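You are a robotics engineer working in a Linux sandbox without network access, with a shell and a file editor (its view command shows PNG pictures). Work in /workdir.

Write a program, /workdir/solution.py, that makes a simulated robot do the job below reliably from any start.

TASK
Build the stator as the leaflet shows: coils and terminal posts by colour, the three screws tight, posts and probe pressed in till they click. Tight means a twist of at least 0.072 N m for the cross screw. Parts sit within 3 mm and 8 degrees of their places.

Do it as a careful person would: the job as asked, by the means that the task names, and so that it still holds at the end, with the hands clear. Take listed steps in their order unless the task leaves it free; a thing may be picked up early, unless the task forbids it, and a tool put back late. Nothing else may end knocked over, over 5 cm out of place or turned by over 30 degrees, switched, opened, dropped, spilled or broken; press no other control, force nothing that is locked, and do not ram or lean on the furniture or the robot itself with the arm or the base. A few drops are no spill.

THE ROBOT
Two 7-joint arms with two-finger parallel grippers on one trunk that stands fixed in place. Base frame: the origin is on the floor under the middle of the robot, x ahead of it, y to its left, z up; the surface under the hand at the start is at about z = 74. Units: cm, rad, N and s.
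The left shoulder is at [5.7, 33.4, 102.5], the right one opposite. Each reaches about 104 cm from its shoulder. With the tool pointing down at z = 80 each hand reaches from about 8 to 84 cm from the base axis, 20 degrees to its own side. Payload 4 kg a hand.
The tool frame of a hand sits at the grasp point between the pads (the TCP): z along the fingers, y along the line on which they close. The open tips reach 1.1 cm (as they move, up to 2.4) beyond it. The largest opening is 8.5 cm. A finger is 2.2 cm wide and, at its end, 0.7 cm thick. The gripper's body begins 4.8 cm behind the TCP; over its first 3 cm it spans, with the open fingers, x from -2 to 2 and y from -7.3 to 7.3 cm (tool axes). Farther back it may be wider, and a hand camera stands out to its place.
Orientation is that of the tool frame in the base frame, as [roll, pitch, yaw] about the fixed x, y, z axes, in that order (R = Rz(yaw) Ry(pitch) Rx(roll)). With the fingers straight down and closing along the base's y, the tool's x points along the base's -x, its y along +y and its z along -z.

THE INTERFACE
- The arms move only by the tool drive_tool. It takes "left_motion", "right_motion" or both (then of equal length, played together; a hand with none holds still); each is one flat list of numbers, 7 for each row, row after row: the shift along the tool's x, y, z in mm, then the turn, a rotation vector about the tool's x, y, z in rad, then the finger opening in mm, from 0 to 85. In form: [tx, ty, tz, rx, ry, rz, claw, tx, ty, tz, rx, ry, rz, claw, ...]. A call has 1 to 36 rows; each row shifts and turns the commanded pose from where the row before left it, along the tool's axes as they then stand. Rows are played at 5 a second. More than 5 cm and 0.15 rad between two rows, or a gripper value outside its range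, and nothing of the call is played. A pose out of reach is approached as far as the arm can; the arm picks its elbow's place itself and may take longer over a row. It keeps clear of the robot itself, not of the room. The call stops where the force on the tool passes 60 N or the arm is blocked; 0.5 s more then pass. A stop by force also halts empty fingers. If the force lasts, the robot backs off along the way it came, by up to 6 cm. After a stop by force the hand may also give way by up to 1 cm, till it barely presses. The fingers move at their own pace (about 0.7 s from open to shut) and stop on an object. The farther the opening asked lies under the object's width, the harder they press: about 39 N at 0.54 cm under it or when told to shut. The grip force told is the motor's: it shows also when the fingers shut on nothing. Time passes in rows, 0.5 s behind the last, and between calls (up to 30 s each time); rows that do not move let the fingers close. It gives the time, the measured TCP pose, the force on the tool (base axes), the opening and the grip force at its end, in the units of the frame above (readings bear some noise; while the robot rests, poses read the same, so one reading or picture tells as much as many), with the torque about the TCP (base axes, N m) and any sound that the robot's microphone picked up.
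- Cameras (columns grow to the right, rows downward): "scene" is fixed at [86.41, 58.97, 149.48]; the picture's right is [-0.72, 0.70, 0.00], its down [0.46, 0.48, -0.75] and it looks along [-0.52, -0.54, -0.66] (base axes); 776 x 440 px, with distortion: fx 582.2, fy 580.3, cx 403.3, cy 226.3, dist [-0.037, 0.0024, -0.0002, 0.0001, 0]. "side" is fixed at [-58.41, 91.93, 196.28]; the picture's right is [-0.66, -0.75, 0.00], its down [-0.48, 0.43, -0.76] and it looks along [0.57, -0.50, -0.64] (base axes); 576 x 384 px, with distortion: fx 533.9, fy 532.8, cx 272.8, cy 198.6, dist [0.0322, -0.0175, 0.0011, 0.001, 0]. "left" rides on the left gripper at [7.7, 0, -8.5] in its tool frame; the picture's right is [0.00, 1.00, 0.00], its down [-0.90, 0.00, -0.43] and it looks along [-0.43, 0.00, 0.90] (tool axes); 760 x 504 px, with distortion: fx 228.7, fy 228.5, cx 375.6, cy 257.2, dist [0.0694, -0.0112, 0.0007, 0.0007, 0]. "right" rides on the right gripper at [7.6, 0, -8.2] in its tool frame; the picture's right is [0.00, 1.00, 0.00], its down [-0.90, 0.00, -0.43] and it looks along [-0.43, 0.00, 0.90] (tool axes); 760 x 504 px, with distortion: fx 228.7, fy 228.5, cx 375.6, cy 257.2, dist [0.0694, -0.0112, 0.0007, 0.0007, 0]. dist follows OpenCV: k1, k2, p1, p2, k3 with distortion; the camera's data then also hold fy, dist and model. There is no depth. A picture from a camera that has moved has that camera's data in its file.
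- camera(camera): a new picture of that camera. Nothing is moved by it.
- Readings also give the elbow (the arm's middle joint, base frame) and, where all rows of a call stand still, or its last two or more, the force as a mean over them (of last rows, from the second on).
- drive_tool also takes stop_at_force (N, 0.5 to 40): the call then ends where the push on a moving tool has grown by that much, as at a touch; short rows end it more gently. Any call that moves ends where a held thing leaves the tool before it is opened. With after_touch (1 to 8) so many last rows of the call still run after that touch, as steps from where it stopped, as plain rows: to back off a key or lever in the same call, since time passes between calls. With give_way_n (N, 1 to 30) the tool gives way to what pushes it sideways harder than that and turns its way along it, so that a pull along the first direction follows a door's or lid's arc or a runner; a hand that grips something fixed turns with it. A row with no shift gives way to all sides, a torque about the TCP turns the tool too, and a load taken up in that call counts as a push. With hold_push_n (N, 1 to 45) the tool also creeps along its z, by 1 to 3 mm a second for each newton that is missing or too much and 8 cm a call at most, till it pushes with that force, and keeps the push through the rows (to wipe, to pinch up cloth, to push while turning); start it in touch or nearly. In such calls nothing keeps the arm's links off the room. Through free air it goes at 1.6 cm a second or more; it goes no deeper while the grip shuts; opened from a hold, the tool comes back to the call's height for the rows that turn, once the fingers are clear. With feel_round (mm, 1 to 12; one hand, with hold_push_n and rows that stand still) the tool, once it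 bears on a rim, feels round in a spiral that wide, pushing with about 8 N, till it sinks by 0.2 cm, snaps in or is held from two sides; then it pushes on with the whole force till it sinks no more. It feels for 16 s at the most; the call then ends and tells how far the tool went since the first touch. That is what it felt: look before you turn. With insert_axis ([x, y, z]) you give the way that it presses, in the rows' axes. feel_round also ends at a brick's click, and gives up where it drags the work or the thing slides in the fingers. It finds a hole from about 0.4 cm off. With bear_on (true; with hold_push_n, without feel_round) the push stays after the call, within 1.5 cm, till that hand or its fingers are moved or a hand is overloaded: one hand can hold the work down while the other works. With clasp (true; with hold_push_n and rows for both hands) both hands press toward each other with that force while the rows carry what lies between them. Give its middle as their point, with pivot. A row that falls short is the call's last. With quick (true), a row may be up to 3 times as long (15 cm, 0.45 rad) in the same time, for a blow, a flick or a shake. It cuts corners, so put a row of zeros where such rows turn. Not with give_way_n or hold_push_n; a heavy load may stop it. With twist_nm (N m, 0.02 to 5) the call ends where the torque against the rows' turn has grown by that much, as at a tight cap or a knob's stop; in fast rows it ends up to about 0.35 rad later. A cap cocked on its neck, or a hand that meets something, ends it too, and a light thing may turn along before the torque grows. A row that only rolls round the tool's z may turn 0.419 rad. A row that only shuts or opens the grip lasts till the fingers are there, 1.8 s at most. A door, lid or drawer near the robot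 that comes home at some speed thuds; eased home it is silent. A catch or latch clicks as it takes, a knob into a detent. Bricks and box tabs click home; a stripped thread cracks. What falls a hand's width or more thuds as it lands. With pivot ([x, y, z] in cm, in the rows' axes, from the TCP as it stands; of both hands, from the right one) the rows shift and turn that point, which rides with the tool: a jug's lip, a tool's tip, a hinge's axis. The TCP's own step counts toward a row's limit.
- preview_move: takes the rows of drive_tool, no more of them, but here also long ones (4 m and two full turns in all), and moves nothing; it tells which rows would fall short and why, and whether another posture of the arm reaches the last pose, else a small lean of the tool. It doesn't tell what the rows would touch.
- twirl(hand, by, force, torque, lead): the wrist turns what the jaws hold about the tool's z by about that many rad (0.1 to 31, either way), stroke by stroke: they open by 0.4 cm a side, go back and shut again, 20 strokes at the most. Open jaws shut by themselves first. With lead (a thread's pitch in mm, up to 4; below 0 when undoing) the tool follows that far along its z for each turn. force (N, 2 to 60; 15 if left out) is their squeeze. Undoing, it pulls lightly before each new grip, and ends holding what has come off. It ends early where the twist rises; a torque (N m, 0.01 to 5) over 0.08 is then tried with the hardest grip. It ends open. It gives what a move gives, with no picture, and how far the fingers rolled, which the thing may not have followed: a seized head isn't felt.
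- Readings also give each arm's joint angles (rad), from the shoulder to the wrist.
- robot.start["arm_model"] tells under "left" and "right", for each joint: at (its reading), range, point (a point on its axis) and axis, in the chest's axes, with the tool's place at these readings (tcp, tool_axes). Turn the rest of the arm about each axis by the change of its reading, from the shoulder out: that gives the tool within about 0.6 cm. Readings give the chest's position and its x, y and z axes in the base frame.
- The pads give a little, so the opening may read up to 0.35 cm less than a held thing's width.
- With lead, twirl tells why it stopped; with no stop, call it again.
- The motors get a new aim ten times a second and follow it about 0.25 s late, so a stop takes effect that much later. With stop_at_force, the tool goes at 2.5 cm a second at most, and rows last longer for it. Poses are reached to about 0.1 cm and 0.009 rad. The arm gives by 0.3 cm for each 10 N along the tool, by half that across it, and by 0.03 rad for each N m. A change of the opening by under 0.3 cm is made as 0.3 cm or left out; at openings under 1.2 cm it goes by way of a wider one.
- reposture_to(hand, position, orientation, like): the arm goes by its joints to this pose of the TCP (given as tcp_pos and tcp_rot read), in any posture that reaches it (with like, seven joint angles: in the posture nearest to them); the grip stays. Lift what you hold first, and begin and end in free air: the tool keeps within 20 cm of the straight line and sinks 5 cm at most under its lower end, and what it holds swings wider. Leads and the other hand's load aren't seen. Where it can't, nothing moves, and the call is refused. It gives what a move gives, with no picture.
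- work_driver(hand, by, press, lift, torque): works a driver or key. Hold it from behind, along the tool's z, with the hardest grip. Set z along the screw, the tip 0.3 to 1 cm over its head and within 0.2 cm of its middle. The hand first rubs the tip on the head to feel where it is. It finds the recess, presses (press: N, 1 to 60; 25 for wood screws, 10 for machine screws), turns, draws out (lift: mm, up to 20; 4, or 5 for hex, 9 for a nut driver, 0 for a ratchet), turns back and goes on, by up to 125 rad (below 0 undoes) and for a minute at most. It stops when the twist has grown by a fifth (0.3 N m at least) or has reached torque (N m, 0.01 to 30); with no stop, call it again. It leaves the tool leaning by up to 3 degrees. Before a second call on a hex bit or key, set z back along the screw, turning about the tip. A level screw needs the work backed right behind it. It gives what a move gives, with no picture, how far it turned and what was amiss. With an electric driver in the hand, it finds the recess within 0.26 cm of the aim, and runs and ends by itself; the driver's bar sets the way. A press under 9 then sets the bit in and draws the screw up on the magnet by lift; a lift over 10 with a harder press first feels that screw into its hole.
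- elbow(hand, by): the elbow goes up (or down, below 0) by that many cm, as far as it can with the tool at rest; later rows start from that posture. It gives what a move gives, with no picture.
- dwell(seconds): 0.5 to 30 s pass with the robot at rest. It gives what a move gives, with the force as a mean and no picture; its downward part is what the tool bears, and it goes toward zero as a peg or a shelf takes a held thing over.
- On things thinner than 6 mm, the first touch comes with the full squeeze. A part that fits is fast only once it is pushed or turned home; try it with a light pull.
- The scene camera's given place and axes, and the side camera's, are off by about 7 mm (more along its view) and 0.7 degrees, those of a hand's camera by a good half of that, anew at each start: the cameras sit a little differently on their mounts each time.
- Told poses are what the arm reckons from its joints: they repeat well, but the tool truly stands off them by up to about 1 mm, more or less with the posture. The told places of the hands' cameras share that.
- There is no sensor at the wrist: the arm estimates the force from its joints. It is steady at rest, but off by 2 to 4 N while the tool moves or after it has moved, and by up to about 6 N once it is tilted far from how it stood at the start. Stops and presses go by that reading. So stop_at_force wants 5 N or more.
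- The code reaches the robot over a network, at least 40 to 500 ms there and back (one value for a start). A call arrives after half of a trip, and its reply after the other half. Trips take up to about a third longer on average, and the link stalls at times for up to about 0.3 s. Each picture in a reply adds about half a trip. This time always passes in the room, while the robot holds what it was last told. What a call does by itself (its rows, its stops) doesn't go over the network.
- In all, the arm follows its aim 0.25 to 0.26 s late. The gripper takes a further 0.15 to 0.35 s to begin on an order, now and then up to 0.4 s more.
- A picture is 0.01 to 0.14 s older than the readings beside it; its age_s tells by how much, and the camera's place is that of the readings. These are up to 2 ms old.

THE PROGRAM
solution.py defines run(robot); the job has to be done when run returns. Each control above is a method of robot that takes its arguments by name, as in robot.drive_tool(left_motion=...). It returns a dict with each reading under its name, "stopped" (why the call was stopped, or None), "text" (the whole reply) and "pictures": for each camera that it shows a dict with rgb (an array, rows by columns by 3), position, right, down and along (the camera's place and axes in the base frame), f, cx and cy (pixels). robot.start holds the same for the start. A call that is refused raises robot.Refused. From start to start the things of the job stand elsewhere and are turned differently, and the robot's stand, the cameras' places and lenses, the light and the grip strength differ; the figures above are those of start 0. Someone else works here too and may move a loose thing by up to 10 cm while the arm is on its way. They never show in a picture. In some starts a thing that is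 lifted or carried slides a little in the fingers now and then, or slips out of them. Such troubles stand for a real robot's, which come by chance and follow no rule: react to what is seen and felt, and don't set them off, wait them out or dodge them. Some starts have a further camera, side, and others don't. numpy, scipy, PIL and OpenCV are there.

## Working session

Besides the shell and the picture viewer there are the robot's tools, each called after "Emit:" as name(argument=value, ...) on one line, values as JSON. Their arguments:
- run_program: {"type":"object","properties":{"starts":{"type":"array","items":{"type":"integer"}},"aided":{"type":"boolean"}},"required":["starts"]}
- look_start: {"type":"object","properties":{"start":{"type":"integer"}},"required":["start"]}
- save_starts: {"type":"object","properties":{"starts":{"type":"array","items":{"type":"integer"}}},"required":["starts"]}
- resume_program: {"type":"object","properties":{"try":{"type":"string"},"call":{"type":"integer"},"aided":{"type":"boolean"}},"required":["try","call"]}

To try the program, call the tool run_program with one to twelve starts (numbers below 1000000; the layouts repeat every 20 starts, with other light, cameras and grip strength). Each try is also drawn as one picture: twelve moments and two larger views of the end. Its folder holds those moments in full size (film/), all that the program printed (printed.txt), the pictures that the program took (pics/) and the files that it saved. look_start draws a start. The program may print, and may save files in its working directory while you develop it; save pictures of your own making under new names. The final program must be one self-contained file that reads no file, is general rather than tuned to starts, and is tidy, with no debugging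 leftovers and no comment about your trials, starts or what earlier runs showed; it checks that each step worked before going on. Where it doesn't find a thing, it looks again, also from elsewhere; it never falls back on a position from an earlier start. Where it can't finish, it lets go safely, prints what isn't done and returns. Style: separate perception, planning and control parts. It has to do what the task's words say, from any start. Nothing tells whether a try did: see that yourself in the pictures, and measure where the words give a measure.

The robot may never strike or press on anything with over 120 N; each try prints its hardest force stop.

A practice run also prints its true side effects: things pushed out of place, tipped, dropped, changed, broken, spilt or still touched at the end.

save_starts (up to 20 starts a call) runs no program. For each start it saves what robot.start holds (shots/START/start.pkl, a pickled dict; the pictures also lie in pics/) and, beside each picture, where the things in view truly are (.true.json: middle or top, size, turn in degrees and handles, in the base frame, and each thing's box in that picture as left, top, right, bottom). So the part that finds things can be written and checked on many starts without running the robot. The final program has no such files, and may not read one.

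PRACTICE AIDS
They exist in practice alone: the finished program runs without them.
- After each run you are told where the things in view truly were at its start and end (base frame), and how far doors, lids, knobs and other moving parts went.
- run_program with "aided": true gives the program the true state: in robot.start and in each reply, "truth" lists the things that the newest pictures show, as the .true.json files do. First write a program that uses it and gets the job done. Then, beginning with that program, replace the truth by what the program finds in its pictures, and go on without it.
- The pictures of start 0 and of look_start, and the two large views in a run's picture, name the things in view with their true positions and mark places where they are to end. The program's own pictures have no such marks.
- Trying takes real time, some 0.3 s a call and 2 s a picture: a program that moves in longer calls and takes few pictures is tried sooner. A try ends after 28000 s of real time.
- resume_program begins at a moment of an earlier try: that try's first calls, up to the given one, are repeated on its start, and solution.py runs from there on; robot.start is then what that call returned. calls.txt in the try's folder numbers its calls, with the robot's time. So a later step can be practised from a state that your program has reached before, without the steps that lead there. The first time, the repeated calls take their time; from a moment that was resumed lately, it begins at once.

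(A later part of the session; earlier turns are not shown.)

```bash
cd /workdir; cat src/32_tasks.py src/40_control.py
```

```text
HOVER, CARRY, BACK_OFF = 8.0, 3.0, 5.0
# How far a hand may lean, and by how much that is turned aside from the way to its shoulder.
LEANS = rad([(0, 0), (7, 0), (13, 0), (20, 0), (27, 0), (10, 75), (10, -75), (20, 75), (20, -75)])


@dataclass
class Grasp:
    """The tool's pose in a part's frame once shut on it, the part's width there, and the opening before.

    A low grasp has its fingertips so near the bench that they first feel for it; then it may sidle towards the part.
    Slack is doubt about the width. For a lengthwise grasp it doesn't matter which end is which.
    Fingers that shut on nothing try again, deeper by the reserve.
    """
    tool: np.ndarray
    width: float
    opening: float
    cost: float = 0.0
    low: bool = False
    slack: float = 0.0
    sidle: float = 0.0
    lengthwise: bool = False
    reserve: float = 0.0


def radial_grasps(angle, inner, outer, tips, leans=(0,)):
    """Grasps from above across a curved part, between two radii."""
    width = outer - inner
    return [Grasp(turn(z=angle) @ upright(inner + width / 2, 0, tips, yaw) @ turn(y=lean) @ frame(DOWN)
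                  @ shift(z=-fingertip(width)), width, width + 1.1, 8 * abs(lean))
            for yaw in (-np.pi / 2, np.pi / 2) for lean in leans]


COIL_GRASPS = radial_grasps(0, COIL_OUTER - COIL_WIDTH, COIL_OUTER, COIL_GRIP, rad([0, -9, 9]))
RING_GRASPS = [grasp for angle in rad([0, 68, 112, 180, 235, 305])
               for grasp in radial_grasps(angle, np.sqrt(RING_INNER ** 2 - PAD_HALF_WIDTH ** 2), RING_OUTER, 0.15)]


def low_grasps(thing, ground, held, width, opening, toward, leans):
    """Grasps with the fingertips down at the bench; the hand leans toward a point, for more reach or room.

    Ground is a frame on the bench between the pads, which must reach past the held points of the thing.
    """
    centre, held = ground[:3, 3], apply(thing.pose, held)
    corners = [(x * PAD_HALF_WIDTH, y * (opening / 2 + PAD_THICKNESS), fingertip(opening))
               for x in (-1, 1) for y in (-1, 1)]
    grasps = []
    for flip, (lean, aside) in itertools.product((0, np.pi), leans):
        tool = ground @ turn(z=flip) @ frame(DOWN) @ shift(z=-fingertip(width))
        tool = leaned(tool, np.r_[centre[:2], held[:, 2].max()], apply(about(centre, turn(z=aside)), toward), lean)
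        tool = raised(tool, centre[2] + 0.08 - apply(tool, corners)[:, 2].min())
        depth = fingertip(width) - apply(inverse(tool), held)[:, 2].max()
        if depth > 0.15:
            grasps.append(Grasp(inverse(thing.pose) @ tool, width, opening, 4 * lean + ramp(depth, 0.4, 0), True))
    return grasps


def below(thing, station):
    """A frame on the bench below a height on a lying peg, with x towards its head."""
    return thing.pose @ inverse(thing.kind.rest) @ shift(x=station - thing.kind.peg.length / 2)


def footing(thing):
    """The height of what a lying peg or coil rests on."""
    if thing.kind.peg:
        return below(thing, 0)[2, 3]
    return apply(thing.pose, np.r_[COIL_CORNERS, COIL_CORNERS + COIL_TOP * UP])[:, 2].min()


def cross_grasps(thing, station, play, shoulder, leans):
    """Grasps across a lying peg, with the pads' middle at a height on it."""
    peg = thing.kind.peg
    low, high, radius, _ = max((section for section in peg.sections
                                if section[0] < station + 0.8 and section[1] > station - 0.8), key=lambda s: s[2])
    if peg.width(station - PAD_HALF_WIDTH - 0.1, station + PAD_HALF_WIDTH + 0.1) > 2 * radius + 0.2:
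        return []
    held = np.clip(station + 0.7 * (peg is SCREW), low, high)
    return low_grasps(thing, below(thing, station), [held * UP], 2 * radius, 2 * radius + play, shoulder, leans)


def toppled_grasps(thing, shoulder):
    """Grasps across a coil that has fallen over. A hand that leans toward the pin can stand it up again."""
    held = [(COIL_MIDDLE[0], 0, 2.8)]
    middle, corners = apply(thing.pose, held[0]), apply(thing.pose, COIL_CORNERS + 2.8 * UP)
    ground = upright(*middle[:2], footing(thing), np.arctan2(thing.pose[1, 2], thing.pose[0, 2]))
    sides = apply(inverse(ground), corners)[:, 1]
    ground = ground @ shift(y=(sides.min() + sides.max()) / 2)
    ways = ((apply(ground, (50, 0, 0)), rad([(15, 0), (25, 0), (35, 0), (45, 0)])), (shoulder, LEANS))
    return [replace(grasp, cost=0.3 * grasp.cost, slack=0.4) for toward, leans in ways
            for grasp in low_grasps(thing, ground, held, 3.45, 5.5, toward, leans)]


def waist_grasps(thing, shoulder):
    """Grasps of a lying peg that leave its head free for the other hand."""
    peg = thing.kind.peg
    return cross_grasps(thing, peg.waist, 1.1, shoulder, LEANS[:1] if peg is SCREW else LEANS[:2])


def head_grasp(peg, lean):
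    """The grasp from beyond a peg's head. A leaning hand holds it nearer the pads' lower corner."""
    width = peg.width(peg.neck, peg.neck + PAD_LENGTH)
    tool = shift(z=peg.neck) @ turn(y=lean) @ frame(DOWN) @ shift(np.clip(2 * lean, -0.5, 0.5), 0, -fingertip(width))
    return Grasp(tool, width, width + 1.3, 8 * abs(lean), reserve=0.25)


def spun(grasp, count=12):
    """A grasp of a peg, from all sides."""
    return [replace(grasp, tool=turn(z=yaw) @ grasp.tool) for yaw in np.arange(count) * 2 * np.pi / count]


def any_grasps(thing, shoulder):
    """All the ways to take a thing up as it lies or stands."""
    peg = thing.kind.peg
    if thing.kind is RING:
        return RING_GRASPS
    if not peg:
        return COIL_GRASPS if thing.stands else toppled_grasps(thing, shoulder)
    if thing.stands:
        return [grasp for lean in rad([0, -10, 10, -20, 20]) for grasp in spun(head_grasp(peg, lean))]
    if peg is DRIVER:
        return [replace(grasp, cost=grasp.cost + 0.25 * abs(station - peg.waist))
                for station in (peg.waist, 16.6, 8.8, 6.0, 3.2)
                for grasp in cross_grasps(thing, station, 1.3, shoulder, LEANS)]
    return [grasp for station in np.arange(-0.3, peg.length + 0.5, 0.45)
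            for grasp in cross_grasps(thing, station, 0.8, shoulder, LEANS)]


def end_grasps(thing, shoulder):
    """Grasps from end to end, for a peg or coil that lies along something. They may be askew and off the middle."""
    if thing.stands or thing.kind is SCREWDRIVER:
        return []
    peg = thing.kind.peg
    ends = np.array([0 * UP, peg.length * UP] if peg else [(COIL_MIDDLE[0], 0, z) for z in (0, 5.7)])
    first, last = apply(thing.pose, ends)
    middle = upright(*(first + last)[:2] / 2, footing(thing), np.arctan2(*(last - first)[1::-1]) + np.pi / 2)
    length, doubt, grasps = ends[1, 2], 0 if peg else 0.5, []
    for skew, side in itertools.product((0, -0.3, 0.3, -0.6, 0.6), (0, -0.6, 0.6, -1.3, 1.3)):
        width = length * np.cos(skew) + (0.5 if peg else 2.0) * abs(skew)
        grasps += [replace(grasp, cost=grasp.cost + 1 + abs(side) + 2 * abs(skew), slack=doubt + 0.4 * abs(skew),
                           sidle=0.7 * abs(side), lengthwise=True)
                   for grasp in low_grasps(thing, middle @ turn(z=skew) @ shift(x=side), ends, width,
                                           min(width + 1.3 + doubt, WIDEST), shoulder, LEANS[:5])]
    return grasps


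def restings(kind, by_head):
    """How a thing may be left on the bench, best first, with its middle over the origin and the bench at zero.

    A peg that is held by its head is left aslant on its tip, to lie down.
    """
    poses = [shift(z=0.1) @ turn(y=0.3)] if by_head else [guise.rest for guise in (kind, *kind.toppled)]
    return [shift(*apply(pose, kind.middle) * [-1, -1, 0]) @ pose for pose in poses]


@dataclass
class Transfer:
    """A way for an arm to take a thing up, with the posture above it; then perhaps a goal and its posture."""
    cost: float
    arm: object
    thing: Thing
    grasp: Grasp
    first: np.ndarray
    goal: int = None
    last: np.ndarray = None


def plan_picks(arm, planner, thing, grasps):
    """The ways for an arm to take a thing up, best first. Those like one that was tried in vain come late."""
    tools = [thing.pose @ grasp.tool for grasp in grasps if not thing.defies_grip]
    postures, costs = planner.descents(tools, [grasp.opening for grasp in grasps], HOVER)
    costs += [sum(1.0 * all(np.less(apart(tool, vain), (1.5, 0.4))) for vain in thing.tried[1:]) for tool in tools]
    return sorted((Transfer(cost + grasp.cost, arm, thing, grasp, posture)
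                   for grasp, posture, cost in zip(grasps, postures, costs) if np.isfinite(cost)),
                  key=lambda pick: pick.cost)


def plan_placing(picks, planner, goals):
    """The best of the picks that can be brought to one of some goals, or None."""
    pairs = list(itertools.product(picks, range(len(goals))))
    postures, costs = planner.descents([goals[k] @ pick.grasp.tool for pick, k in pairs],
                                       [pick.grasp.width + 0.5 for pick, _ in pairs], HOVER)
    return cheapest(replace(pick, cost=pick.cost + cost + 0.04 * np.abs(posture - pick.first).sum(), goal=k,
                            last=posture) for (pick, k), posture, cost in zip(pairs, postures, costs))


def cheapest(plans):
    return min((plan for plan in plans if plan and np.isfinite(plan.cost)), key=lambda plan: plan.cost, default=None)


@dataclass
class Stance:
    """A pose of the tool, and the posture in which the arm comes to it or above it."""
    cost: float
    arm: object
    tool: np.ndarray
    posture: np.ndarray


def plan_stance(arm, planner, tools, gap, height, costs=0.0):
    """The best of some poses for the tool to come down to from a height."""
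    postures, more = planner.descents(tools, [gap] * len(tools), height)
    best = np.argmin(more + costs)
    return Stance((more + costs)[best], arm, tools[best], postures[best])


def plan_poke(arm, planner, point, tip, gap, height, heading=0.0):
    """The best way to bring a tip, given in the tool frame, down on a point, leaning as little as can be."""
    for lean in rad(np.r_[0:17:2, 22, 28]):
        tools = [leaned(upright(*point, yaw) @ frame(DOWN) @ shift(*-tip), point, planner.kinematics.shoulder, lean)
                 for yaw in heading + np.arange(12) * np.pi / 6]
        stance = plan_stance(arm, planner, tools, gap, height, 30 * lean)
        if np.isfinite(stance.cost):
            break
    return stance


def viewpoints(arm, planner, target, depth):
    """For each of twelve yaws, the best stance to look down on a point from."""
    leans = np.array([0, 0.25, 0.5])
    poses = [leaned(upright(*target, yaw) @ frame(DOWN) @ shift(-4, 0, -depth), target, planner.kinematics.shoulder,
                    lean) for yaw in np.arange(12) * np.pi / 6 for lean in leans]
    postures, costs = planner.postures(poses)
    costs = np.where(planner.hand_room(poses, 4.0) > 2.5, costs, np.inf).reshape(12, -1) + 2 * leans
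    return [Stance(costs.flat[k], arm, poses[k], postures[k]) for k in np.arange(12) * len(leans) + costs.argmin(1)]


def views_all_round(stances, roll):
    """Up to three of twelve viewpoints whose yaws differ widely, in the order of least turning from a roll."""
    triples = [[stance for stance in (stances[(first + k * apart_by) % 12] for k in range(3))
                if np.isfinite(stance.cost)] for first in range(12) for apart_by in (3, 4)]

    def cost(triple):
        rolls = [stance.posture[6] for stance in triple]
        return sum(stance.cost - 3 for stance in triple) + 0.05 * (max(rolls, default=0) - min(rolls, default=0))

    return sorted(min(triples, key=cost), key=lambda stance: -stance.posture[6] * np.sign(roll))


@dataclass
class Meeting:
    """Where a peg stands upright between a level hand at its waist and a hand at its head."""
    pose: np.ndarray
    waist: Grasp
    level: Stance
    head: Grasp
    above: Stance


def plan_meeting(giver, level, taker, above, kind, waist, head, spots):
    """Plans a handover over one of some (x, y, z, cost), given both arms with their planners and grasps."""
    facing = turn(z=-np.arctan2(waist.tool[1, 2], waist.tool[0, 2]))
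    height = (facing @ waist.tool)[2, 3]
    poses = np.array([upright(x, y, z - height, heading) for x, y, z, _ in spots
                      for heading in np.arange(16) * np.pi / 8])
    tools, extra = poses @ facing @ waist.tool, np.repeat(np.array(spots)[:, 3], 16)
    inward = -tools[:, 1, 2] * np.sign(level.kinematics.shoulder[1])
    roomy = np.flatnonzero((inward > 0.6) & (level.hand_room(tools, waist.opening) > 2.5)
                           & (level.surroundings.clearance(place_balls(poses, kind.balls)) > 2.5))
    postures, costs = level.stroke_costs([[tools[k], tools[k] @ shift(z=-BACK_OFF)] for k in roomy])
    costs += extra[roomy] + 0.6 * ramp(postures[:, 5], 0.9, 0.3)
    for index in np.argsort(costs)[:np.isfinite(costs).sum()]:
        pose, stance = poses[roomy[index]], Stance(costs[index], giver, tools[roomy[index]], postures[index])
        balls = np.r_[level.kinematics.links(stance.posture)[0] + [0, 0, 0, 4],
                      place_balls(stance.tool, hand_balls(waist.width))[0]]
        beside = Planner(above.kinematics, above.joints, above.surroundings.with_balls(balls))
        heads = [pose @ turn(z=side * np.pi / 2) @ head.tool for side in (-1, 1)]
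        other = plan_stance(taker, beside, heads, head.opening, HOVER)
        if np.isfinite(other.cost):
            return Meeting(pose @ facing, waist, stance, head, other)
    return None


# ======================================================================================
# Control: the arms' moves
# ======================================================================================

class Rig:
    """The robot's two arms, kept up to date with every reply."""

    def __init__(self, robot):
        self.robot, self.clicks, self.clock = robot, 0, 0.0
        chest = frame(np.array(robot.start["chest axes"]).T, robot.start["chest position"])
        self.left, self.right = (Arm(self, name, Kinematics(robot.start["arm_model"][name], chest))
                                 for name in ("left", "right"))
        self.arms = (self.left, self.right)
        for arm in self.arms:
            arm.note(robot.start)
            arm.claw = min(arm.gap, WIDEST)

    def call(self, control, **arguments):
        """Uses a control, counts the clicks that are heard, and notices a load that is gone."""
        try:
            reply = getattr(self.robot, control)(**arguments)
        except self.robot.Refused as refusal:
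            raise Refusal(str(refusal)) from refusal
        self.clicks += bool(re.search(r"heard:.*(snap|click)", reply["text"]))
        self.clock = reply.get("clock") or self.clock
        for arm in self.arms:
            arm.note(reply)
        for arm in self.arms:
            slipped = f"({arm.name} hand): the held thing left" in (reply["stopped"] or "")
            if arm.load and (slipped or arm.gap < arm.claw + 0.2):
                thing, arm.load = arm.held, None
                raise Lost(thing)
        return reply


class Arm:
    def __init__(self, rig, name, kinematics):
        self.rig, self.name, self.kinematics, self.mount = rig, name, kinematics, Mount()
        self.pose = self.joints = self.force = self.gap = self.claw = None
        self.load = None

    @property
    def other(self):
        return self.rig.right if self is self.rig.left else self.rig.left

    def note(self, reply):
        def reading(key):
            return np.array(reply[f"{self.name}_{key}"], float)

        if f"{self.name}_tcp_pos" in reply:
            self.pose = frame(Rotation.from_euler("xyz", reading("tcp_rot")).as_matrix(), reading("tcp_pos"))
            self.joints, self.force = reading("joint angles"), reading("ft_force")
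            self.gap = float(reading("finger_gap"))

    @property
    def held(self):
        """The load, whose own pose is kept in the tool frame, in the base frame."""
        return Thing(self.load.kind, self.pose @ self.load.pose)

    @property
    def holds_head(self):
        return self.load.kind.peg is not None and self.load.pose[2, 2] < -0.8

    def tool_for(self, pose):
        """The tool's pose that brings the load to a pose."""
        return pose @ inverse(self.load.pose)

    def cover(self):
        """Balls that cover the hand and its load, in the tool frame."""
        loads = [place_balls(self.load.pose, self.load.kind.balls)[0]] if self.load else []
        return np.concatenate([hand_balls(self.gap)] + loads)

    def balls(self):
        return np.r_[self.kinematics.column, self.kinematics.links(self.joints)[0],
                     place_balls(self.pose, self.cover())[0]]

    def look(self):
        picture = self.rig.call("camera", camera=self.name)["pictures"][self.name]
        view = View(picture, self.pose, self.gap, self.mount)
        return view.behind(placed(self.other.pose, hand_solids(self.other.gap)))

    def drive(self, poses, claw=None, **options):
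        """Passes through poses, a row for each. Gives the last reply."""
        if claw is not None:
            self.claw = float(np.clip(claw, 0, WIDEST))
        rows = [[*(10 * (inverse(a) @ b)[:3, 3]), *rotation_between(a, b), 10 * self.claw]
                for a, b in zip([self.pose] + poses, poses)]
        for first in range(0, len(rows), 36):
            motion = [float(value) for row in rows[first:first + 36] for value in row]
            reply = self.rig.call("drive_tool", **{self.name + "_motion": motion}, **options)
            if reply["stopped"]:
                break
        return reply

    def glide(self, goal, pace=3.0, claw=None, **options):
        """Goes in a straight line, by at most pace in a row."""
        length, angle = apart(self.pose, goal)
        return self.drive(between(self.pose, goal, int(max(length / pace, angle / 0.12)) + 1), claw, **options)

    def settle(self, goal, tolerance=0.06):
        """Takes out what is left between the tool's pose and a goal in free air."""
        for _ in range(2):
            length, angle = apart(self.pose, goal)
            if length < tolerance and angle < 0.012:
                break
            self.glide(goal, 1.0)

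    def rise(self, height):
        self.glide(raised(self.pose, height), 2.0)

    def touch(self, tool, first, last, up=UP):
        """Feels its way down between two heights over a tool pose, and gives the height where that ends."""
        if not self.glide(shift(*first * up) @ tool, 1.0, stop_at_force=9)["stopped"]:
            self.settle(shift(*first * up) @ tool)
            self.glide(shift(*last * up) @ tool, 0.15, stop_at_force=6)
        return (self.pose - tool)[:3, 3] @ up

    def push(self, force, rows, **options):
        """Bears straight down with a force."""
        return self.drive([self.pose] * rows, hold_push_n=force, insert_axis=(-self.pose[2, :3]).tolist(), **options)

    def grip(self, claw):
        """Moves the fingers alone and gives the opening that they come to."""
        self.drive([self.pose] * 2, claw)
        return self.gap

    def close_on(self, grasp):
        """Grips hard, and tells whether what the fingers found is as wide as expected."""
        doubt = 0.12 + 0.11 * grasp.width + grasp.slack
        if self.grip(grasp.width - doubt - 0.65) < grasp.width - doubt and grasp.reserve:
            note("DEEPER", self.gap)
            self.grip(grasp.width + 0.8)
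            self.glide(self.pose @ shift(z=grasp.reserve + 0.1), 0.15, stop_at_force=6)
            self.grip(grasp.width - doubt - 0.65)
        return abs(self.gap - grasp.width) < doubt

    def hop(self, joints, goal=None, halvings=4):
        """Goes by the joints to a planned posture. A way that is refused is halved, and short bits are driven."""
        goal = self.kinematics.forward(joints)[2][0] if goal is None else goal
        with warnings.catch_warnings():
            warnings.simplefilter("ignore")
            angles = Rotation.from_matrix(goal[:3, :3]).as_euler("xyz")
        try:
            return self.rig.call("reposture_to", hand=self.name, position=goal[:3, 3].tolist(),
                                 orientation=angles.tolist(), like=joints.tolist())
        except Refusal:
            if not halvings or np.abs(joints - self.joints).max() < 0.3:
                return self.glide(goal, stop_at_force=15)
        reply = self.hop((self.joints + joints) / 2, halvings=halvings - 1)
        return reply if reply["stopped"] else self.hop(joints, goal, halvings - 1)


class Mover:
    """Takes the arms about the bench without touching anything."""

    def __init__(self, rig, scene):
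        self.rig, self.scene = rig, scene

    def planner(self, arm, without=None, alone=True):
        """Alone, it plans as if the other arm had made way."""
        balls = arm.other.kinematics.column if alone else arm.other.balls()
        solids = self.scene.solids(without) + self.scene.unseen()
        return Planner(arm.kinematics, arm.joints, Surroundings(self.scene.bench, solids, balls))

    @staticmethod
    def berth(arm):
        return shift(34, 47 * np.sign(arm.kinematics.shoulder[1]), 105) @ frame(DOWN)

    def is_parked(self, arm):
        return np.linalg.norm((arm.pose - self.berth(arm))[:3, 3]) < 6

    def handiest(self, plans):
        """The best of some plans, or None; it takes time to change arms."""
        return cheapest(replace(plan, cost=plan.cost + 0.3 * (not self.is_parked(plan.arm.other)))
                        for plan in plans if plan)

    def park(self, arm):
        pose = self.berth(arm)
        if not self.is_parked(arm):
            poses = [pose @ turn(z=yaw) for yaw in np.arange(8) * np.pi / 4]
            postures, costs = self.planner(arm).postures(poses)
            self.travel(arm, poses[np.argmin(costs)], postures[np.argmin(costs)])

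    def send(self, arm, pose, posture=None):
        """Travels once the other arm has made way."""
        self.park(arm.other)
        self.travel(arm, pose, posture)

    def go_over(self, stance, height):
        if stance is None or not np.isfinite(stance.cost):
            raise Setback("a place is out of reach")
        self.send(stance.arm, raised(stance.tool, height), stance.posture)

    def travel(self, arm, pose, posture=None):
        """Goes to a pose, straight where that is near and clear, else by the joints."""
        planner = self.planner(arm, alone=False)
        if posture is None:
            (posture,), (cost,) = planner.postures([pose])
            if not np.isfinite(cost):
                raise Setback("a place is out of reach")
        near = apart(arm.pose, pose)[0] < 12 and np.abs(posture - arm.joints).max() < 0.5
        for margin in (1.5 if arm.load else 2.5, 0.8, 0.0):
            straight = planner.line_is_clear(arm.pose, pose, arm.cover(), 0.6 * margin)
            route = None if near and straight else planner.route(posture, arm.cover(), margin, self.drop_risk(arm))
            if route is not None:
                for joints in route[:-1]:
                    self.unhindered(arm.hop(joints))
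                self.unhindered(arm.hop(posture, pose))
                break
            if straight:
                self.unhindered(arm.glide(pose))
                break
        if apart(arm.pose, pose)[0] > 1.5:
            raise Setback(f"the {arm.name} arm finds no way")

    def drop_risk(self, arm):
        """For an arm with a load, a function that tells how bad it would be to lose that at some tool poses."""
        return arm.load and (lambda tools: self.scene.risk(tools[:, :3, :3] @ arm.load.middle + tools[:, :3, 3]))

    def over_bare_bench(self, arm, tip, costs):
        """Holds a tip, given in the tool frame, over one free spot after another, and yields each.

        Costs is a function that rates spots.
        """
        spots = self.scene.free_spots(5)
        remote = 3 * np.maximum(distance(spots, arm.kinematics.shoulder) - 62, 0)
        for spot in spots[np.argsort(costs(spots) + remote)[:60:12]]:
            stance = plan_poke(arm, self.planner(arm), spot, tip, arm.gap, CARRY)
            if np.isfinite(stance.cost):
                self.go_over(stance, CARRY)
                yield spot

    def skim(self, arm, spots):
        """Takes the load straight and level to the first of some spots that has a clear way."""
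        planner = self.planner(arm, alone=False)
        for spot in spots:
            goal = shift(*(spot - arm.held.middle)[:2]) @ arm.pose
            if planner.line_is_clear(arm.pose, goal, arm.cover(), 1.0):
                self.unhindered(arm.glide(goal))
                break

    @staticmethod
    def unhindered(reply):
        if reply["stopped"]:
            raise Setback("a move was stopped: " + reply["stopped"])
```

```bash
cd /workdir; cat src/24_scene.py
```

```text
@dataclass(eq=False)
class Kind:
    """A sort of thing: how many there are, how it looks and what room it takes, in its own frame.

    Rest is its pose in the frame of its pattern, which lies on the bench. Balls cover it when carried.
    Toppled holds its other looks, for when it has fallen over.
    """
    name: str
    count: int
    pattern: Pattern
    outline: object
    solids: list
    balls: np.ndarray = None
    middle: tuple = (0, 0, 0)
    rest: np.ndarray = None
    peg: Peg = None
    toppled: tuple = ()


def coil_kind(colour):
    fan = rad(np.linspace(-27, 27, 4))
    outline = np.r_[polar(COIL_OUTER + 0.05, fan), polar(COIL_INNER, fan[[3, 0]])]
    kind = Kind(colour + " coil", 2, coil_pattern(colour), coil_outline(colour),
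                [solid(outline, 0, COIL_TOP), drum(polar(PIN_CIRCLE, 0), 0.15, 0, PIN_TOP)],
                np.array([(3.4, y, z, 1.5) for y in (-0.8, 0.8) for z in (1.2, 4.0)]), COIL_MIDDLE, np.eye(4))
    kind.toppled = [replace(kind, pattern=toppled_pattern(colour, down), outline=toppled_outline(colour),
                            rest=toppled(down)) for down in rad([0, 119, 180, 241])]
    return kind


def ring_kind():
    solids = [drum(0, RING_OUTER, 0, RING_TOP)] + [drum(ear, 0.8, 0, RING_TOP) for ear in polar(EAR_CIRCLE, EARS)]
    solids += [drum(polar(SOCKET_CIRCLE, angle), 0.76, 0, SOCKET_TOP) for angle in SOCKETS.values()]
    return Kind("ring", 1, ring_pattern(), ring_outline, solids,
                np.c_[circle(5.8, 12, 0.9), np.full(12, 1.1)], rest=np.eye(4))


def peg_kind(peg, count=1, pattern=None, outline=None):
    balls = [(0, 0, z, radius) for low, high, radius, _ in peg.sections
             for z in np.linspace(low, high, int(high - low) // 2 + 3)[1:-1]]
    return Kind(peg.name, count, pattern or peg_pattern(peg), outline or peg_outline(peg),
                [drum(0, radius, low, high) for low, high, radius, _ in peg.sections],
                np.array(balls), peg.middle, lying(peg), peg)


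HOUSING = Kind("housing", 1, housing_pattern(True), housing_outline,
               [box((-PLATE_HALF, -PLATE_HALF, 0), (PLATE_HALF, PLATE_HALF, PLATE_TOP)), drum(0, 5.3, 0, RIM_TOP),
                drum(PROBE_HOLE, 0.8, 0, PROBE_HOLE[2])]
               + [drum(ear, 0.7, 0, PILLAR_TOP) for ear in polar(EAR_CIRCLE, EARS)], rest=np.eye(4))
RACK = Kind("rack", 1, rack_pattern(), rack_outline,
            [box((-RACK_LENGTH / 2, -RACK_WIDTH / 2, 0), (RACK_LENGTH / 2, RACK_WIDTH / 2, RACK_TOP)),
             box((-13.9, -RACK_WIDTH / 2, 0), (13.9, RACK_WIDTH / 2, 0.6))], rest=np.eye(4))
LEAFLET = Kind("leaflet", 1, leaflet_pattern(), leaflet_outline,
               placed(turn(x=np.pi / 2), [solid([(-9.7, 0), (9.9, 0), (5.9, 26.8), (5.3, 26.8)], -21.1, 21.1)]))
COILS = {colour: coil_kind(colour) for colour in POCKETS}
RING = ring_kind()
SCREWS = peg_kind(SCREW, 3)
SCREWDRIVER = peg_kind(DRIVER, 1, driver_pattern(), driver_outline)
TERMINALS = {colour: peg_kind(peg) for colour, peg in POSTS.items()}
SENSOR = peg_kind(PROBE)
BIG_TO_SMALL = [HOUSING, RACK, RING, SCREWDRIVER, *COILS.values(), SENSOR, *TERMINALS.values(), SCREWS]


@dataclass(eq=False)
class Hole:
    """Where a peg goes: the place of its tip, in the frame of ring or housing, and how deep that lies."""
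    kind: Kind
    tip: np.ndarray
    depth: float
    in_ring: bool = True


SCREW_HOLES = [Hole(SCREWS, polar(EAR_CIRCLE, angle, -0.3), RING_TOP + 0.3) for angle in EARS]
CLICK_HOLES = [Hole(TERMINALS[colour], polar(SOCKET_CIRCLE, angle, SOCKET_TOP - 0.9), 0.9)
               for colour, angle in SOCKETS.items()] + [Hole(SENSOR, PROBE_HOLE - 2.4 * UP, 2.4, False)]


@dataclass(eq=False)
class Thing:
    """A thing that was seen: how well it matched, from how far and in how many views; and grasps tried in vain."""
    kind: Kind
    pose: np.ndarray
    score: float = 1.0
    range: float = 0.0
    views: int = 1
    tried: tuple = ()

    @property
    def middle(self):
        return apply(self.pose, self.kind.middle)

    @property
    def solids(self):
        return placed(self.pose, self.kind.solids)

    @property
    def stands(self):
        return self.pose[2, 2] > 0.8

    @property
    def defies_grip(self):
        return self.pose[2, 2] < -0.8 or len(self.tried) > 3


def settled(views, kind, pose):
    """Fits a thing that rests on the bench to views. Thin shafts, like ends and arcs need several beginnings."""
    pivot = shift(*apply(pose, kind.middle))
    poses, spreads = [pose], [0.4, 0.4, 0.04, 0, 0, 0.12]
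    if kind is SCREWDRIVER:
        poses = [about(apply(pose, 14 * UP), turn(z=yaw)) @ pose @ shift(z=slide)
                 for yaw in rad([-4, -2, 0, 2, 4]) for slide in (-0.7, 0, 0.6)]
    elif kind is LEAFLET:
        spreads = [0.4, 0.4, 0, 0, 0, 0.01]
    elif kind in TERMINALS.values():
        poses.append(about(pivot[:3, 3], turn(z=np.pi)) @ pose)
    elif kind in COILS.values():
        poses += [pose @ turn(z=yaw) for yaw in rad([-14, -7, 7, 14])]
    elif kind.middle is COIL_MIDDLE:
        poses = [about(apply(pose, (COIL_MIDDLE[0], 0, COIL_TOP / 2)), turn(z=yaw)) @ pose @ shift(z=slide)
                 for yaw in (0, np.pi) for slide in (-0.5, 0, 0.5)]
        spreads = [0.4, 0.4, 0.1, 0.04, 0.04, 0.12]
    return best_of(fit(views, kind.outline, first, spreads, pivot=pivot) for first in poses)


def matches(view, kind, floor, allowed, most, least):
    """Where a kind's pattern shows on a floor: how well each place agrees by colour, and the fit to its edges."""
    return [(match, settled([view], kind, pose @ kind.rest))
            for match, pose in search(view, kind.pattern, floor, allowed, most) if match > least]


def best_of(fits):
    return max(fits, key=lambda result: result.share)


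def in_fingers(view, kind, pose):
    """Fits a held part, given and found in the tool frame. It may have slid or tipped between the pads."""
    grip, pose = view.tool @ shift(z=fingertip(view.gap) - 0.5), view.tool @ pose
    found = fit([view], kind.outline, pose, [0.12, 0.05, 0.05, 0.01, 0.02, 0.01], (3, 2, 1.5), grip)
    if found.share < 0.75:
        slides = ((0, 0, 0), (0.4, 0, 0), (-0.4, 0, 0), (0, 0.5, 0), (0, 1.0, 0), (0, 0, 0.15), (0, 0, -0.15))
        slid = best_of(fit([view], kind.outline, grip @ shift(x, 0, z) @ turn(y=tip) @ inverse(grip) @ pose,
                           [0.3, 0.04, 0.3, 0.015, 0.1, 0.015], (6, 4, 3, 2, 1.5), grip) for x, z, tip in slides)
        found = slid if slid.share > found.share + 0.12 else found
    return replace(found, pose=inverse(view.tool) @ found.pose)


def bit_in_view(view, pose):
    """Fits the held driver's end, seen against the bench. It tips about the place where the pads hold it."""
    grip = view.tool @ shift(z=fingertip(view.gap) - 1.2)
    firsts = [grip @ turn(x, y) @ inverse(grip) @ view.tool @ pose
              for x in np.linspace(-0.075, 0.075, 7) for y in np.linspace(-0.12, 0.12, 9)]
    found = best_of(fit([view], bit_outline, first, [0, 0, 0, 0.03, 0.03, 0], (4, 3, 2, 1.5), grip) for first in firsts)
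    return Fit(inverse(view.tool) @ found.pose, found.share, found.sureness)


def in_seat(view, kind, seat):
    """Fits a part that was let go at its seat; it may have stuck higher up."""
    return best_of(fit([view], kind.outline, raised(seat, height), [0.1, 0.1, 0.3, 0.02, 0.02, 0.03],
                       pivot=shift(*apply(seat, kind.middle))) for height in (0, 0.8, 1.6))


def calibrate_colours(views):
    """Sets a camera's white balance so that the bench, which fills most of these views, looks as usual."""
    colours = []
    for view in views:
        spots = grid(np.arange(32, 75), view.eye[1] + np.arange(-30, 31), BENCH)
        colours.append(view.sample(view.rgb, view.project(spots[view.sees(spots, 0.5)])))
    colours = np.concatenate(colours) + 1.0
    gains = np.array(BENCH_COLOUR) / np.median(colours / colours[:, 1:2], 0)
    views[0].mount.gains = np.clip(gains, 0.65, 1.5).astype(np.float32)
    for view in views:
        view.maps.clear()


def calibrate_by_pads(views):
    """Finds where a hand's camera sits from where the finger pads show."""
    sightings = [(view, pads_outline(view.gap), lambda six, v=view: inverse(v.told @ step(six)) @ v.tool, False)
                 for view in views]
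    tries = [refine(sightings, [0.6, 0.6, 1.0, 0, 0, 0], (8, 5, 3, 2, 1.5), (x, y, z, 0, 0, 0))
             for x, y, z in itertools.product((0, -0.45, 0.45), (-0.25, 0.25), (0, -1, 1))]
    views[0].mount.error = max(tries, key=lambda result: result[1])[0]


def calibrate_by_housing(views, housing):
    """Finds how a hand's camera sits and where the housing is, from views at several yaws. Its height is known."""
    mount, sightings = views[0].mount, []
    for view in views:
        def seen(numbers, view=view):
            return inverse(view.told @ step(numbers[:6]))

        sightings += [(view, housing_outline, lambda n, seen=seen: seen(n) @ housing @ step(n[6:]), True),
                      (view, pads_outline(view.gap), lambda n, seen=seen, v=view: seen(n) @ v.tool, False)]
    spreads = [0.6, 0.6, 1.0, 0.01, 0.01, 0.01, 0.5, 0.5, 0.02, 0.003, 0.003, 0.05]
    numbers, share, _ = refine(sightings, spreads, (6, 4, 3, 2, 2, 1.5, 1.5), np.r_[mount.error, np.zeros(6)])
    if share < 0.45:
        raise Setback("the housing doesn't look as it should")
    mount.error = numbers[:6]
    pose = housing @ step(numbers[6:])
    return upright(*pose[:3, 3], yaw_of(pose))


class Scene:
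    """What is known of the bench: loose things, what is fitted into the housing, and marks that look like things."""

    CELLS = np.stack(np.meshgrid(np.arange(10.0, 105), np.arange(-85.0, 86), indexing="ij"), -1)

    def __init__(self):
        self.bench, self.surveyed = BENCH, False
        self.things, self.fitted, self.marks = [], [], []
        self.bare = np.zeros(self.CELLS.shape[:2], bool)

    def wanted(self, kind):
        """How many of a kind must still lie about."""
        return kind.count - sum(thing.kind is kind for thing in self.fitted)

    def loose(self, kind):
        """The likeliest things of a kind, as many as are wanted at most."""
        things = [thing for thing in self.things if thing.kind is kind]
        return sorted(things, key=lambda thing: -thing.score - 0.04 * min(thing.views, 4))[:self.wanted(kind)]

    def missing(self):
        return [kind for kind in BIG_TO_SMALL if len(self.loose(kind)) < self.wanted(kind)]

    @property
    def housing(self):
        return self.loose(HOUSING)[0]

    @property
    def ring(self):
        """The fitted ring, or None."""
        return next((part for part in self.fitted if part.kind is RING), None)

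    def seat(self, hole):
        """The pose of a peg in its hole."""
        return self.housing.pose @ (self.ring.pose if hole.in_ring else np.eye(4)) @ shift(*hole.tip)

    def seated(self):
        """The fitted parts, in the base frame."""
        return [Thing(part.kind, self.housing.pose @ part.pose) for part in self.fitted]

    def solids(self, without=None, kinds=(LEAFLET, *BIG_TO_SMALL)):
        """The room that things take; the fitted parts go with the housing."""
        things = [thing for kind in kinds for thing in self.loose(kind) if thing is not without]
        if any(thing.kind is HOUSING for thing in things):
            things += self.seated()
        return [planes for thing in things for planes in thing.solids]

    def unseen(self):
        """Room to keep out of: at first all of the bench, later either side, where other work may stand."""
        sides = self.CELLS[0, self.bare.sum(0) > 15, 1]
        top = self.bench + LEAFLET_TOP[2]
        if not len(sides):
            return [box((20, -200, 0), (200, 200, top))]
        return [box((20, -200, 0), (200, sides.min() - 12, top)), box((20, sides.max() + 12, 0), (200, 200, top))]

    def on_bench(self, spots, radius):
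        """The share of bare bench around each spot."""
        cells = np.round(np.asarray(spots)[..., None, :2] + circle(radius, 12, 0)[:, :2] - self.CELLS[0, 0])
        inside = ((cells >= 0) & (cells < self.bare.shape)).all(-1)
        cells = np.clip(cells, 0, np.array(self.bare.shape) - 1).astype(int)
        return (self.bare[cells[..., 0], cells[..., 1]] & inside).mean(-1)

    def inland(self, spots):
        """How far spots lie from the edge of the bench, which is the biggest bare patch."""
        patches = cv2.connectedComponents(cv2.erode(self.bare.astype(np.uint8), np.ones((3, 3))))[1]
        cells = self.CELLS[patches == np.bincount(patches[patches > 0], minlength=1).argmax()]
        return 1 - room_from([solid(cv2.convexHull(cells.astype(np.float32))[:, 0], 0, 1000)], spots)

    def risk(self, spots):
        """How bad it would be to drop a thing from each spot: high up, or near the edge, housing or leaflet."""
        height, floor = spots[:, 2] - self.bench, spots * [1, 1, 0] + (self.bench + 0.1) * UP
        bounce = ramp(height, 5.5, 12)
        spread = 12 + 18 * bounce
        return (0.02 * height + 0.5 * bounce + 7 * ramp(self.inland(spots) / spread, 1, 0) ** 2
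                + (0.3 + 1.4 * bounce) * ramp(distance(spots, self.housing.middle), 17, 7)
                + 0.9 * ramp(room_from(self.solids(kinds=[LEAFLET]), floor) / spread, 0.9, 0))

    def has_room(self, kind, poses):
        """Whether a thing would lie well on the bench and clear of all others, in each pose."""
        balls = place_balls(poses, kind.balls)
        return ((room_from(self.solids(), balls[..., :3]) > balls[..., 3] + 2)
                & (self.on_bench(balls[..., :3], 4) > 0.7)).all(1)

    def free_spots(self, radius):
        """Places on the bench with bare room around them."""
        spots = self.CELLS[::2, ::2][self.bare[::2, ::2]]
        spots = np.c_[spots, np.full(len(spots), self.bench)]
        spots = spots[(self.on_bench(spots, radius + 1) > 0.8) & (self.on_bench(spots, radius / 2) > 0.8)]
        return spots[room_from(self.solids(), spots + 0.3 * UP) > radius]

    def note_bench(self, view):
        spots = np.concatenate([self.CELLS, np.full(self.bare.shape + (1,), self.bench)], -1)
        self.bare |= view.sees(spots, 0.3) & (view.shows("bench", view.project(spots)) > 0.6)

    def find_leaflet(self, views):
        places = np.array(list(itertools.product(np.arange(50, 112, 2.0), np.arange(-36, 37, 3.0),
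                                                 rad(np.arange(-42, 43, 7.0)))))
        scores = agreement(views, LEAFLET.pattern, places, self.bench)
        score, (x, y, yaw) = max((climb(views, LEAFLET.pattern, places[k], self.bench, 1.5)
                                  for k in np.argsort(-scores)[:6]), key=lambda pair: pair[0])
        if score > 0.5:
            pose = fit(views, leaflet_outline, upright(x, y, self.bench, yaw), [1, 1, 0, 0, 0, 0.05], (8, 5, 3, 2)).pose
            self.things = [thing for thing in self.things if thing.kind is not LEAFLET]
            self.things.append(Thing(LEAFLET, pose, score))

    def sight(self, view, kind, centre=None, within=np.inf):
        """The things of a kind that a view shows on the bench, but not on or behind bigger things."""
        bigger = BIG_TO_SMALL[:BIG_TO_SMALL.index(kind)] + [LEAFLET]
        if kind.peg is None or kind is SCREWDRIVER:
            bigger = [other for other in bigger if other is not RACK]
        others = self.solids(kinds=bigger) if kind is not HOUSING else []

        def allowed(spots, slack=0.5 if kind is SCREWS else 0.15):
            near = np.flatnonzero((distance(spots, view.eye) < 1.5 * (view.eye[2] - self.bench))
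                                  & (distance(spots, spots if centre is None else centre) < within))
            near = near[(self.on_bench(spots[near], 2 + kind.pattern.size / 2) > 0.3) & (self.inland(spots[near]) > 1)]
            return near[~crosses(others, view.eye, spots[near], slack)]

        def over_plate(spots):
            near = np.flatnonzero(distance(spots, self.housing.middle) < 16)
            return near[~crosses(others, view.eye, spots[near], 0.1)]

        found = matches(view, kind, self.bench, allowed, 2 * self.wanted(kind) + 1, 0.28)
        if kind is SCREWDRIVER and self.surveyed:
            found += matches(view, kind, self.bench + PLATE_TOP, over_plate, 1, 0.62)
        things = [Thing(kind, fitted.pose, (match + fitted.share) / 2) for match, fitted in found]
        things += [Thing(kind, fitted.pose, match * (0.15 + fitted.share)) for guise in kind.toppled if self.surveyed
                   for match, fitted in matches(view, guise, self.bench, allowed, 2, 0.6)]
        things = [thing for thing in things if thing.score > (0.7 if kind is SCREWS else 0.54)]
        if kind is SCREWS and self.surveyed:
            for odd in self.screws_by_walls(view, allowed) + self.upended_screws(view, allowed):
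                things += [odd] * all(distance(odd.middle, thing.middle) > 1.6 for thing in things)
        things = [thing for thing in things if room_from(others, thing.middle) > 0.1
                  and not any(mark.kind is kind and distance(mark.middle, thing.middle) < 0.7 for mark in self.marks)]
        for driver in self.loose(SCREWDRIVER) if kind is SCREWS else ():
            shaft = apply(driver.pose, np.arange(-1, 11, 0.5)[:, None] * UP)
            things = [thing for thing in things if not self.lines_up(view, thing.middle, shaft)]
        if kind.peg and kind is not SCREWDRIVER:
            things += [thing for thing in self.in_rack(view, kind)
                       if centre is None or distance(thing.middle, centre) < within]
        for thing in things:
            thing.range = np.linalg.norm(thing.middle - view.eye)
        return things

    def screws_by_walls(self, view, allowed):
        """Screws that lie against housing, rack or leaflet, with bare bench on one side only."""
        walls = [planes for kind in (HOUSING, RACK, LEAFLET) for thing in self.loose(kind) for planes in thing.solids]
        walled = view.against(walls)

        def beside(spots):
            near = allowed(spots, 0.05)
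            return near[(room_from(walls, spots[near]) < 1.5) & (np.linalg.norm(spots[near] - view.eye, axis=1) < 33)]

        def stands_out(pose):
            around = [[(x, side * y, 0.3) for x, y in ((-1.7, 0.15), (1.7, 0.15), (0, 0.9))] for side in (-1, 1)]
            return view.shows("bench", view.project(apply(pose, around))).min(1).max() > 0.5

        fits = [settled([walled], SCREWS, pose @ SCREWS.rest)
                for match, pose in search(walled, SCREWS.pattern, self.bench, beside, 2)
                if match > 0.84 and stands_out(pose)]
        return [Thing(SCREWS, found.pose, 0.4 + 0.4 * found.share) for found in fits if found.share > 0.5]

    def upended_screws(self, view, allowed):
        return [Thing(SCREWS, pose @ shift(z=SCREW.length) @ turn(x=np.pi), 0.7 * match)
                for match, pose in search(view, upended_pattern(), self.bench, allowed, 5) if match > 0.94]

    @staticmethod
    def lines_up(view, point, others):
        """Whether a view shows a point next to one of some others."""
        return distance(view.on_plane(view.project(others), point[2]), point).min() < 1.2

    def in_rack(self, view, kind):
        """The pegs of a kind that stand in the rack. A screw shows by hiding its hole."""
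        if not self.loose(RACK):
            return []
        holes = apply(self.loose(RACK)[0].pose, RACK_HOLES)
        ways = holes - view.eye
        seen = view.sees(holes, 0.5) & (np.linalg.norm(ways, axis=1) < np.minimum(50, -1.4 * ways[:, 2]))
        if kind is SCREWS:
            seen &= ~crosses(self.solids(kinds=(SENSOR, *TERMINALS.values())), view.eye, holes, 0.4)
            grey = view.image.min(2)
            dots = view.sample(grey, view.project(holes[:, None] + grid(*[np.linspace(-0.2, 0.2, 5)] * 2, 0)))
            white = np.median(view.sample(grey, view.project(holes[:, None] + circle(1.1, 8, 0))), 1)
            depth = (1 - dots.min(1) / white) * np.linalg.norm(ways, axis=1)
            seen &= white > 140
            usual = np.percentile(depth[seen], 65) if seen.sum() >= 3 else 0
            scores = 0.9 - 0.55 * depth / usual if usual > 6 else np.zeros(len(holes))
        else:
            low, high, radius, colour = max(kind.peg.sections, key=lambda section: section[1] - section[0]
                                            if section[3] != "steel" else 0)
            body = np.concatenate([circle(0.8 * radius, 8, RACK_FLOOR - RACK_TOP + z)
                                   for z in np.linspace(low, high, 5)[1:-1]])
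            share = {name: view.shows(name, view.project(holes[:, None] + body)).mean(1)
                     for name in (colour, "red", "blue")}
            scores = 0.9 * ramp(share[colour], 0, 0.3)
            if colour == "yellow":
                scores *= ramp(share["red"] + share["blue"], 0.15, 0.05)
        return [Thing(kind, shift(*hole[:2], self.bench + RACK_FLOOR), score)
                for hole, score in zip(holes[seen], scores[seen]) if score > 0.55]

    def merge(self, new):
        """Adds a sighting; of two at one place, the nearer and better one counts."""
        for old in self.things:
            if old.kind is new.kind and distance(old.middle, new.middle) < 0.5 + 0.6 * new.kind.pattern.size:
                old.views += 1
                if new.score - 0.004 * new.range > old.score - 0.004 * old.range:
                    old.pose, old.score, old.range = new.pose, new.score, new.range
                return
        self.things.append(new)

    def take_in(self, views, kinds):
        """Looks for kinds of things in views."""
        for view in views:
            self.note_bench(view)
        for kind in (kind for kind in BIG_TO_SMALL if kind in kinds and self.wanted(kind)):
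            for view in views:
                for thing in self.sight(view, kind):
                    self.merge(thing)
            if kind in (HOUSING, RACK):
                for thing in self.loose(kind):
                    thing.pose = fit(views, kind.outline, thing.pose, [0.5, 0.5, 0, 0, 0, 0.05], (4, 3, 2)).pose

    def check(self, view, thing):
        """Finds a thing again in a close view; it may have been moved. Forgets it if it isn't there."""
        for other in self.loose(RACK) + self.loose(SCREWDRIVER) + self.loose(LEAFLET):
            if other is not thing and room_from(other.solids, thing.middle) < 6:
                found = settled([view], other.kind, other.pose)
                other.pose = found.pose if found.share > 0.5 else other.pose
        rivals = [other.middle for other in self.loose(thing.kind) if other is not thing]
        found = [new for new in self.sight(view, thing.kind, thing.middle, 15)
                 if all(distance(new.middle, rival) > 1.5 for rival in rivals)]
        if not found:
            self.things.remove(thing)
            return False
        best = max(found, key=lambda new: new.score - 0.01 * distance(new.middle, thing.middle))
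        thing.pose, thing.score, thing.range, thing.views = best.pose, best.score, best.range, 4
        self.things = [other for other in self.things if other is thing or other.kind is not thing.kind
                       or distance(other.middle, thing.middle) > 1.5]
        return True

    def check_housing(self, view):
        """Corrects the poses of housing and ring by a close view. Tells whether the housing has been moved."""
        found, moved = self.fit_stator(view, self.housing.pose), False
        if found.share < 0.45:
            places = search(view, housing_pattern(not self.ring), self.bench,
                            lambda spots: distance(spots, self.housing.middle) < 20, 3)
            best = best_of([found] + [self.fit_stator(view, pose) for _, pose in places])
            found, moved = best, best.share > 0.45 and best is not found
        if found.share > 0.45:
            self.housing.pose = found.pose
            if self.ring:
                ring = fit([view.behind(self.hiding())], ring_outline, found.pose @ self.ring.pose,
                           [0.1, 0.1, 0, 0, 0, 0.02], (3, 2, 1.5))
                self.ring.pose = inverse(found.pose) @ ring.pose if ring.share > 0.5 else self.ring.pose
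        return moved

    def hiding(self):
        """The solids of the fitted parts that hide some of housing and ring."""
        return [planes for part in self.seated() if part.kind is not RING for planes in part.solids]

    def fit_stator(self, view, pose):
        """Fits the housing, as far as it is built."""
        def with_ring(eye):
            ring = self.ring.pose
            return joined([plate_outline(eye), ring_outline(apply(inverse(ring), eye)).moved(ring)])

        hiding = placed(pose @ inverse(self.housing.pose), self.hiding())
        return fit([view.behind(hiding)], with_ring if self.ring else housing_outline, pose,
                   [0.3, 0.3, 0.06, 0, 0, 0.03])
```

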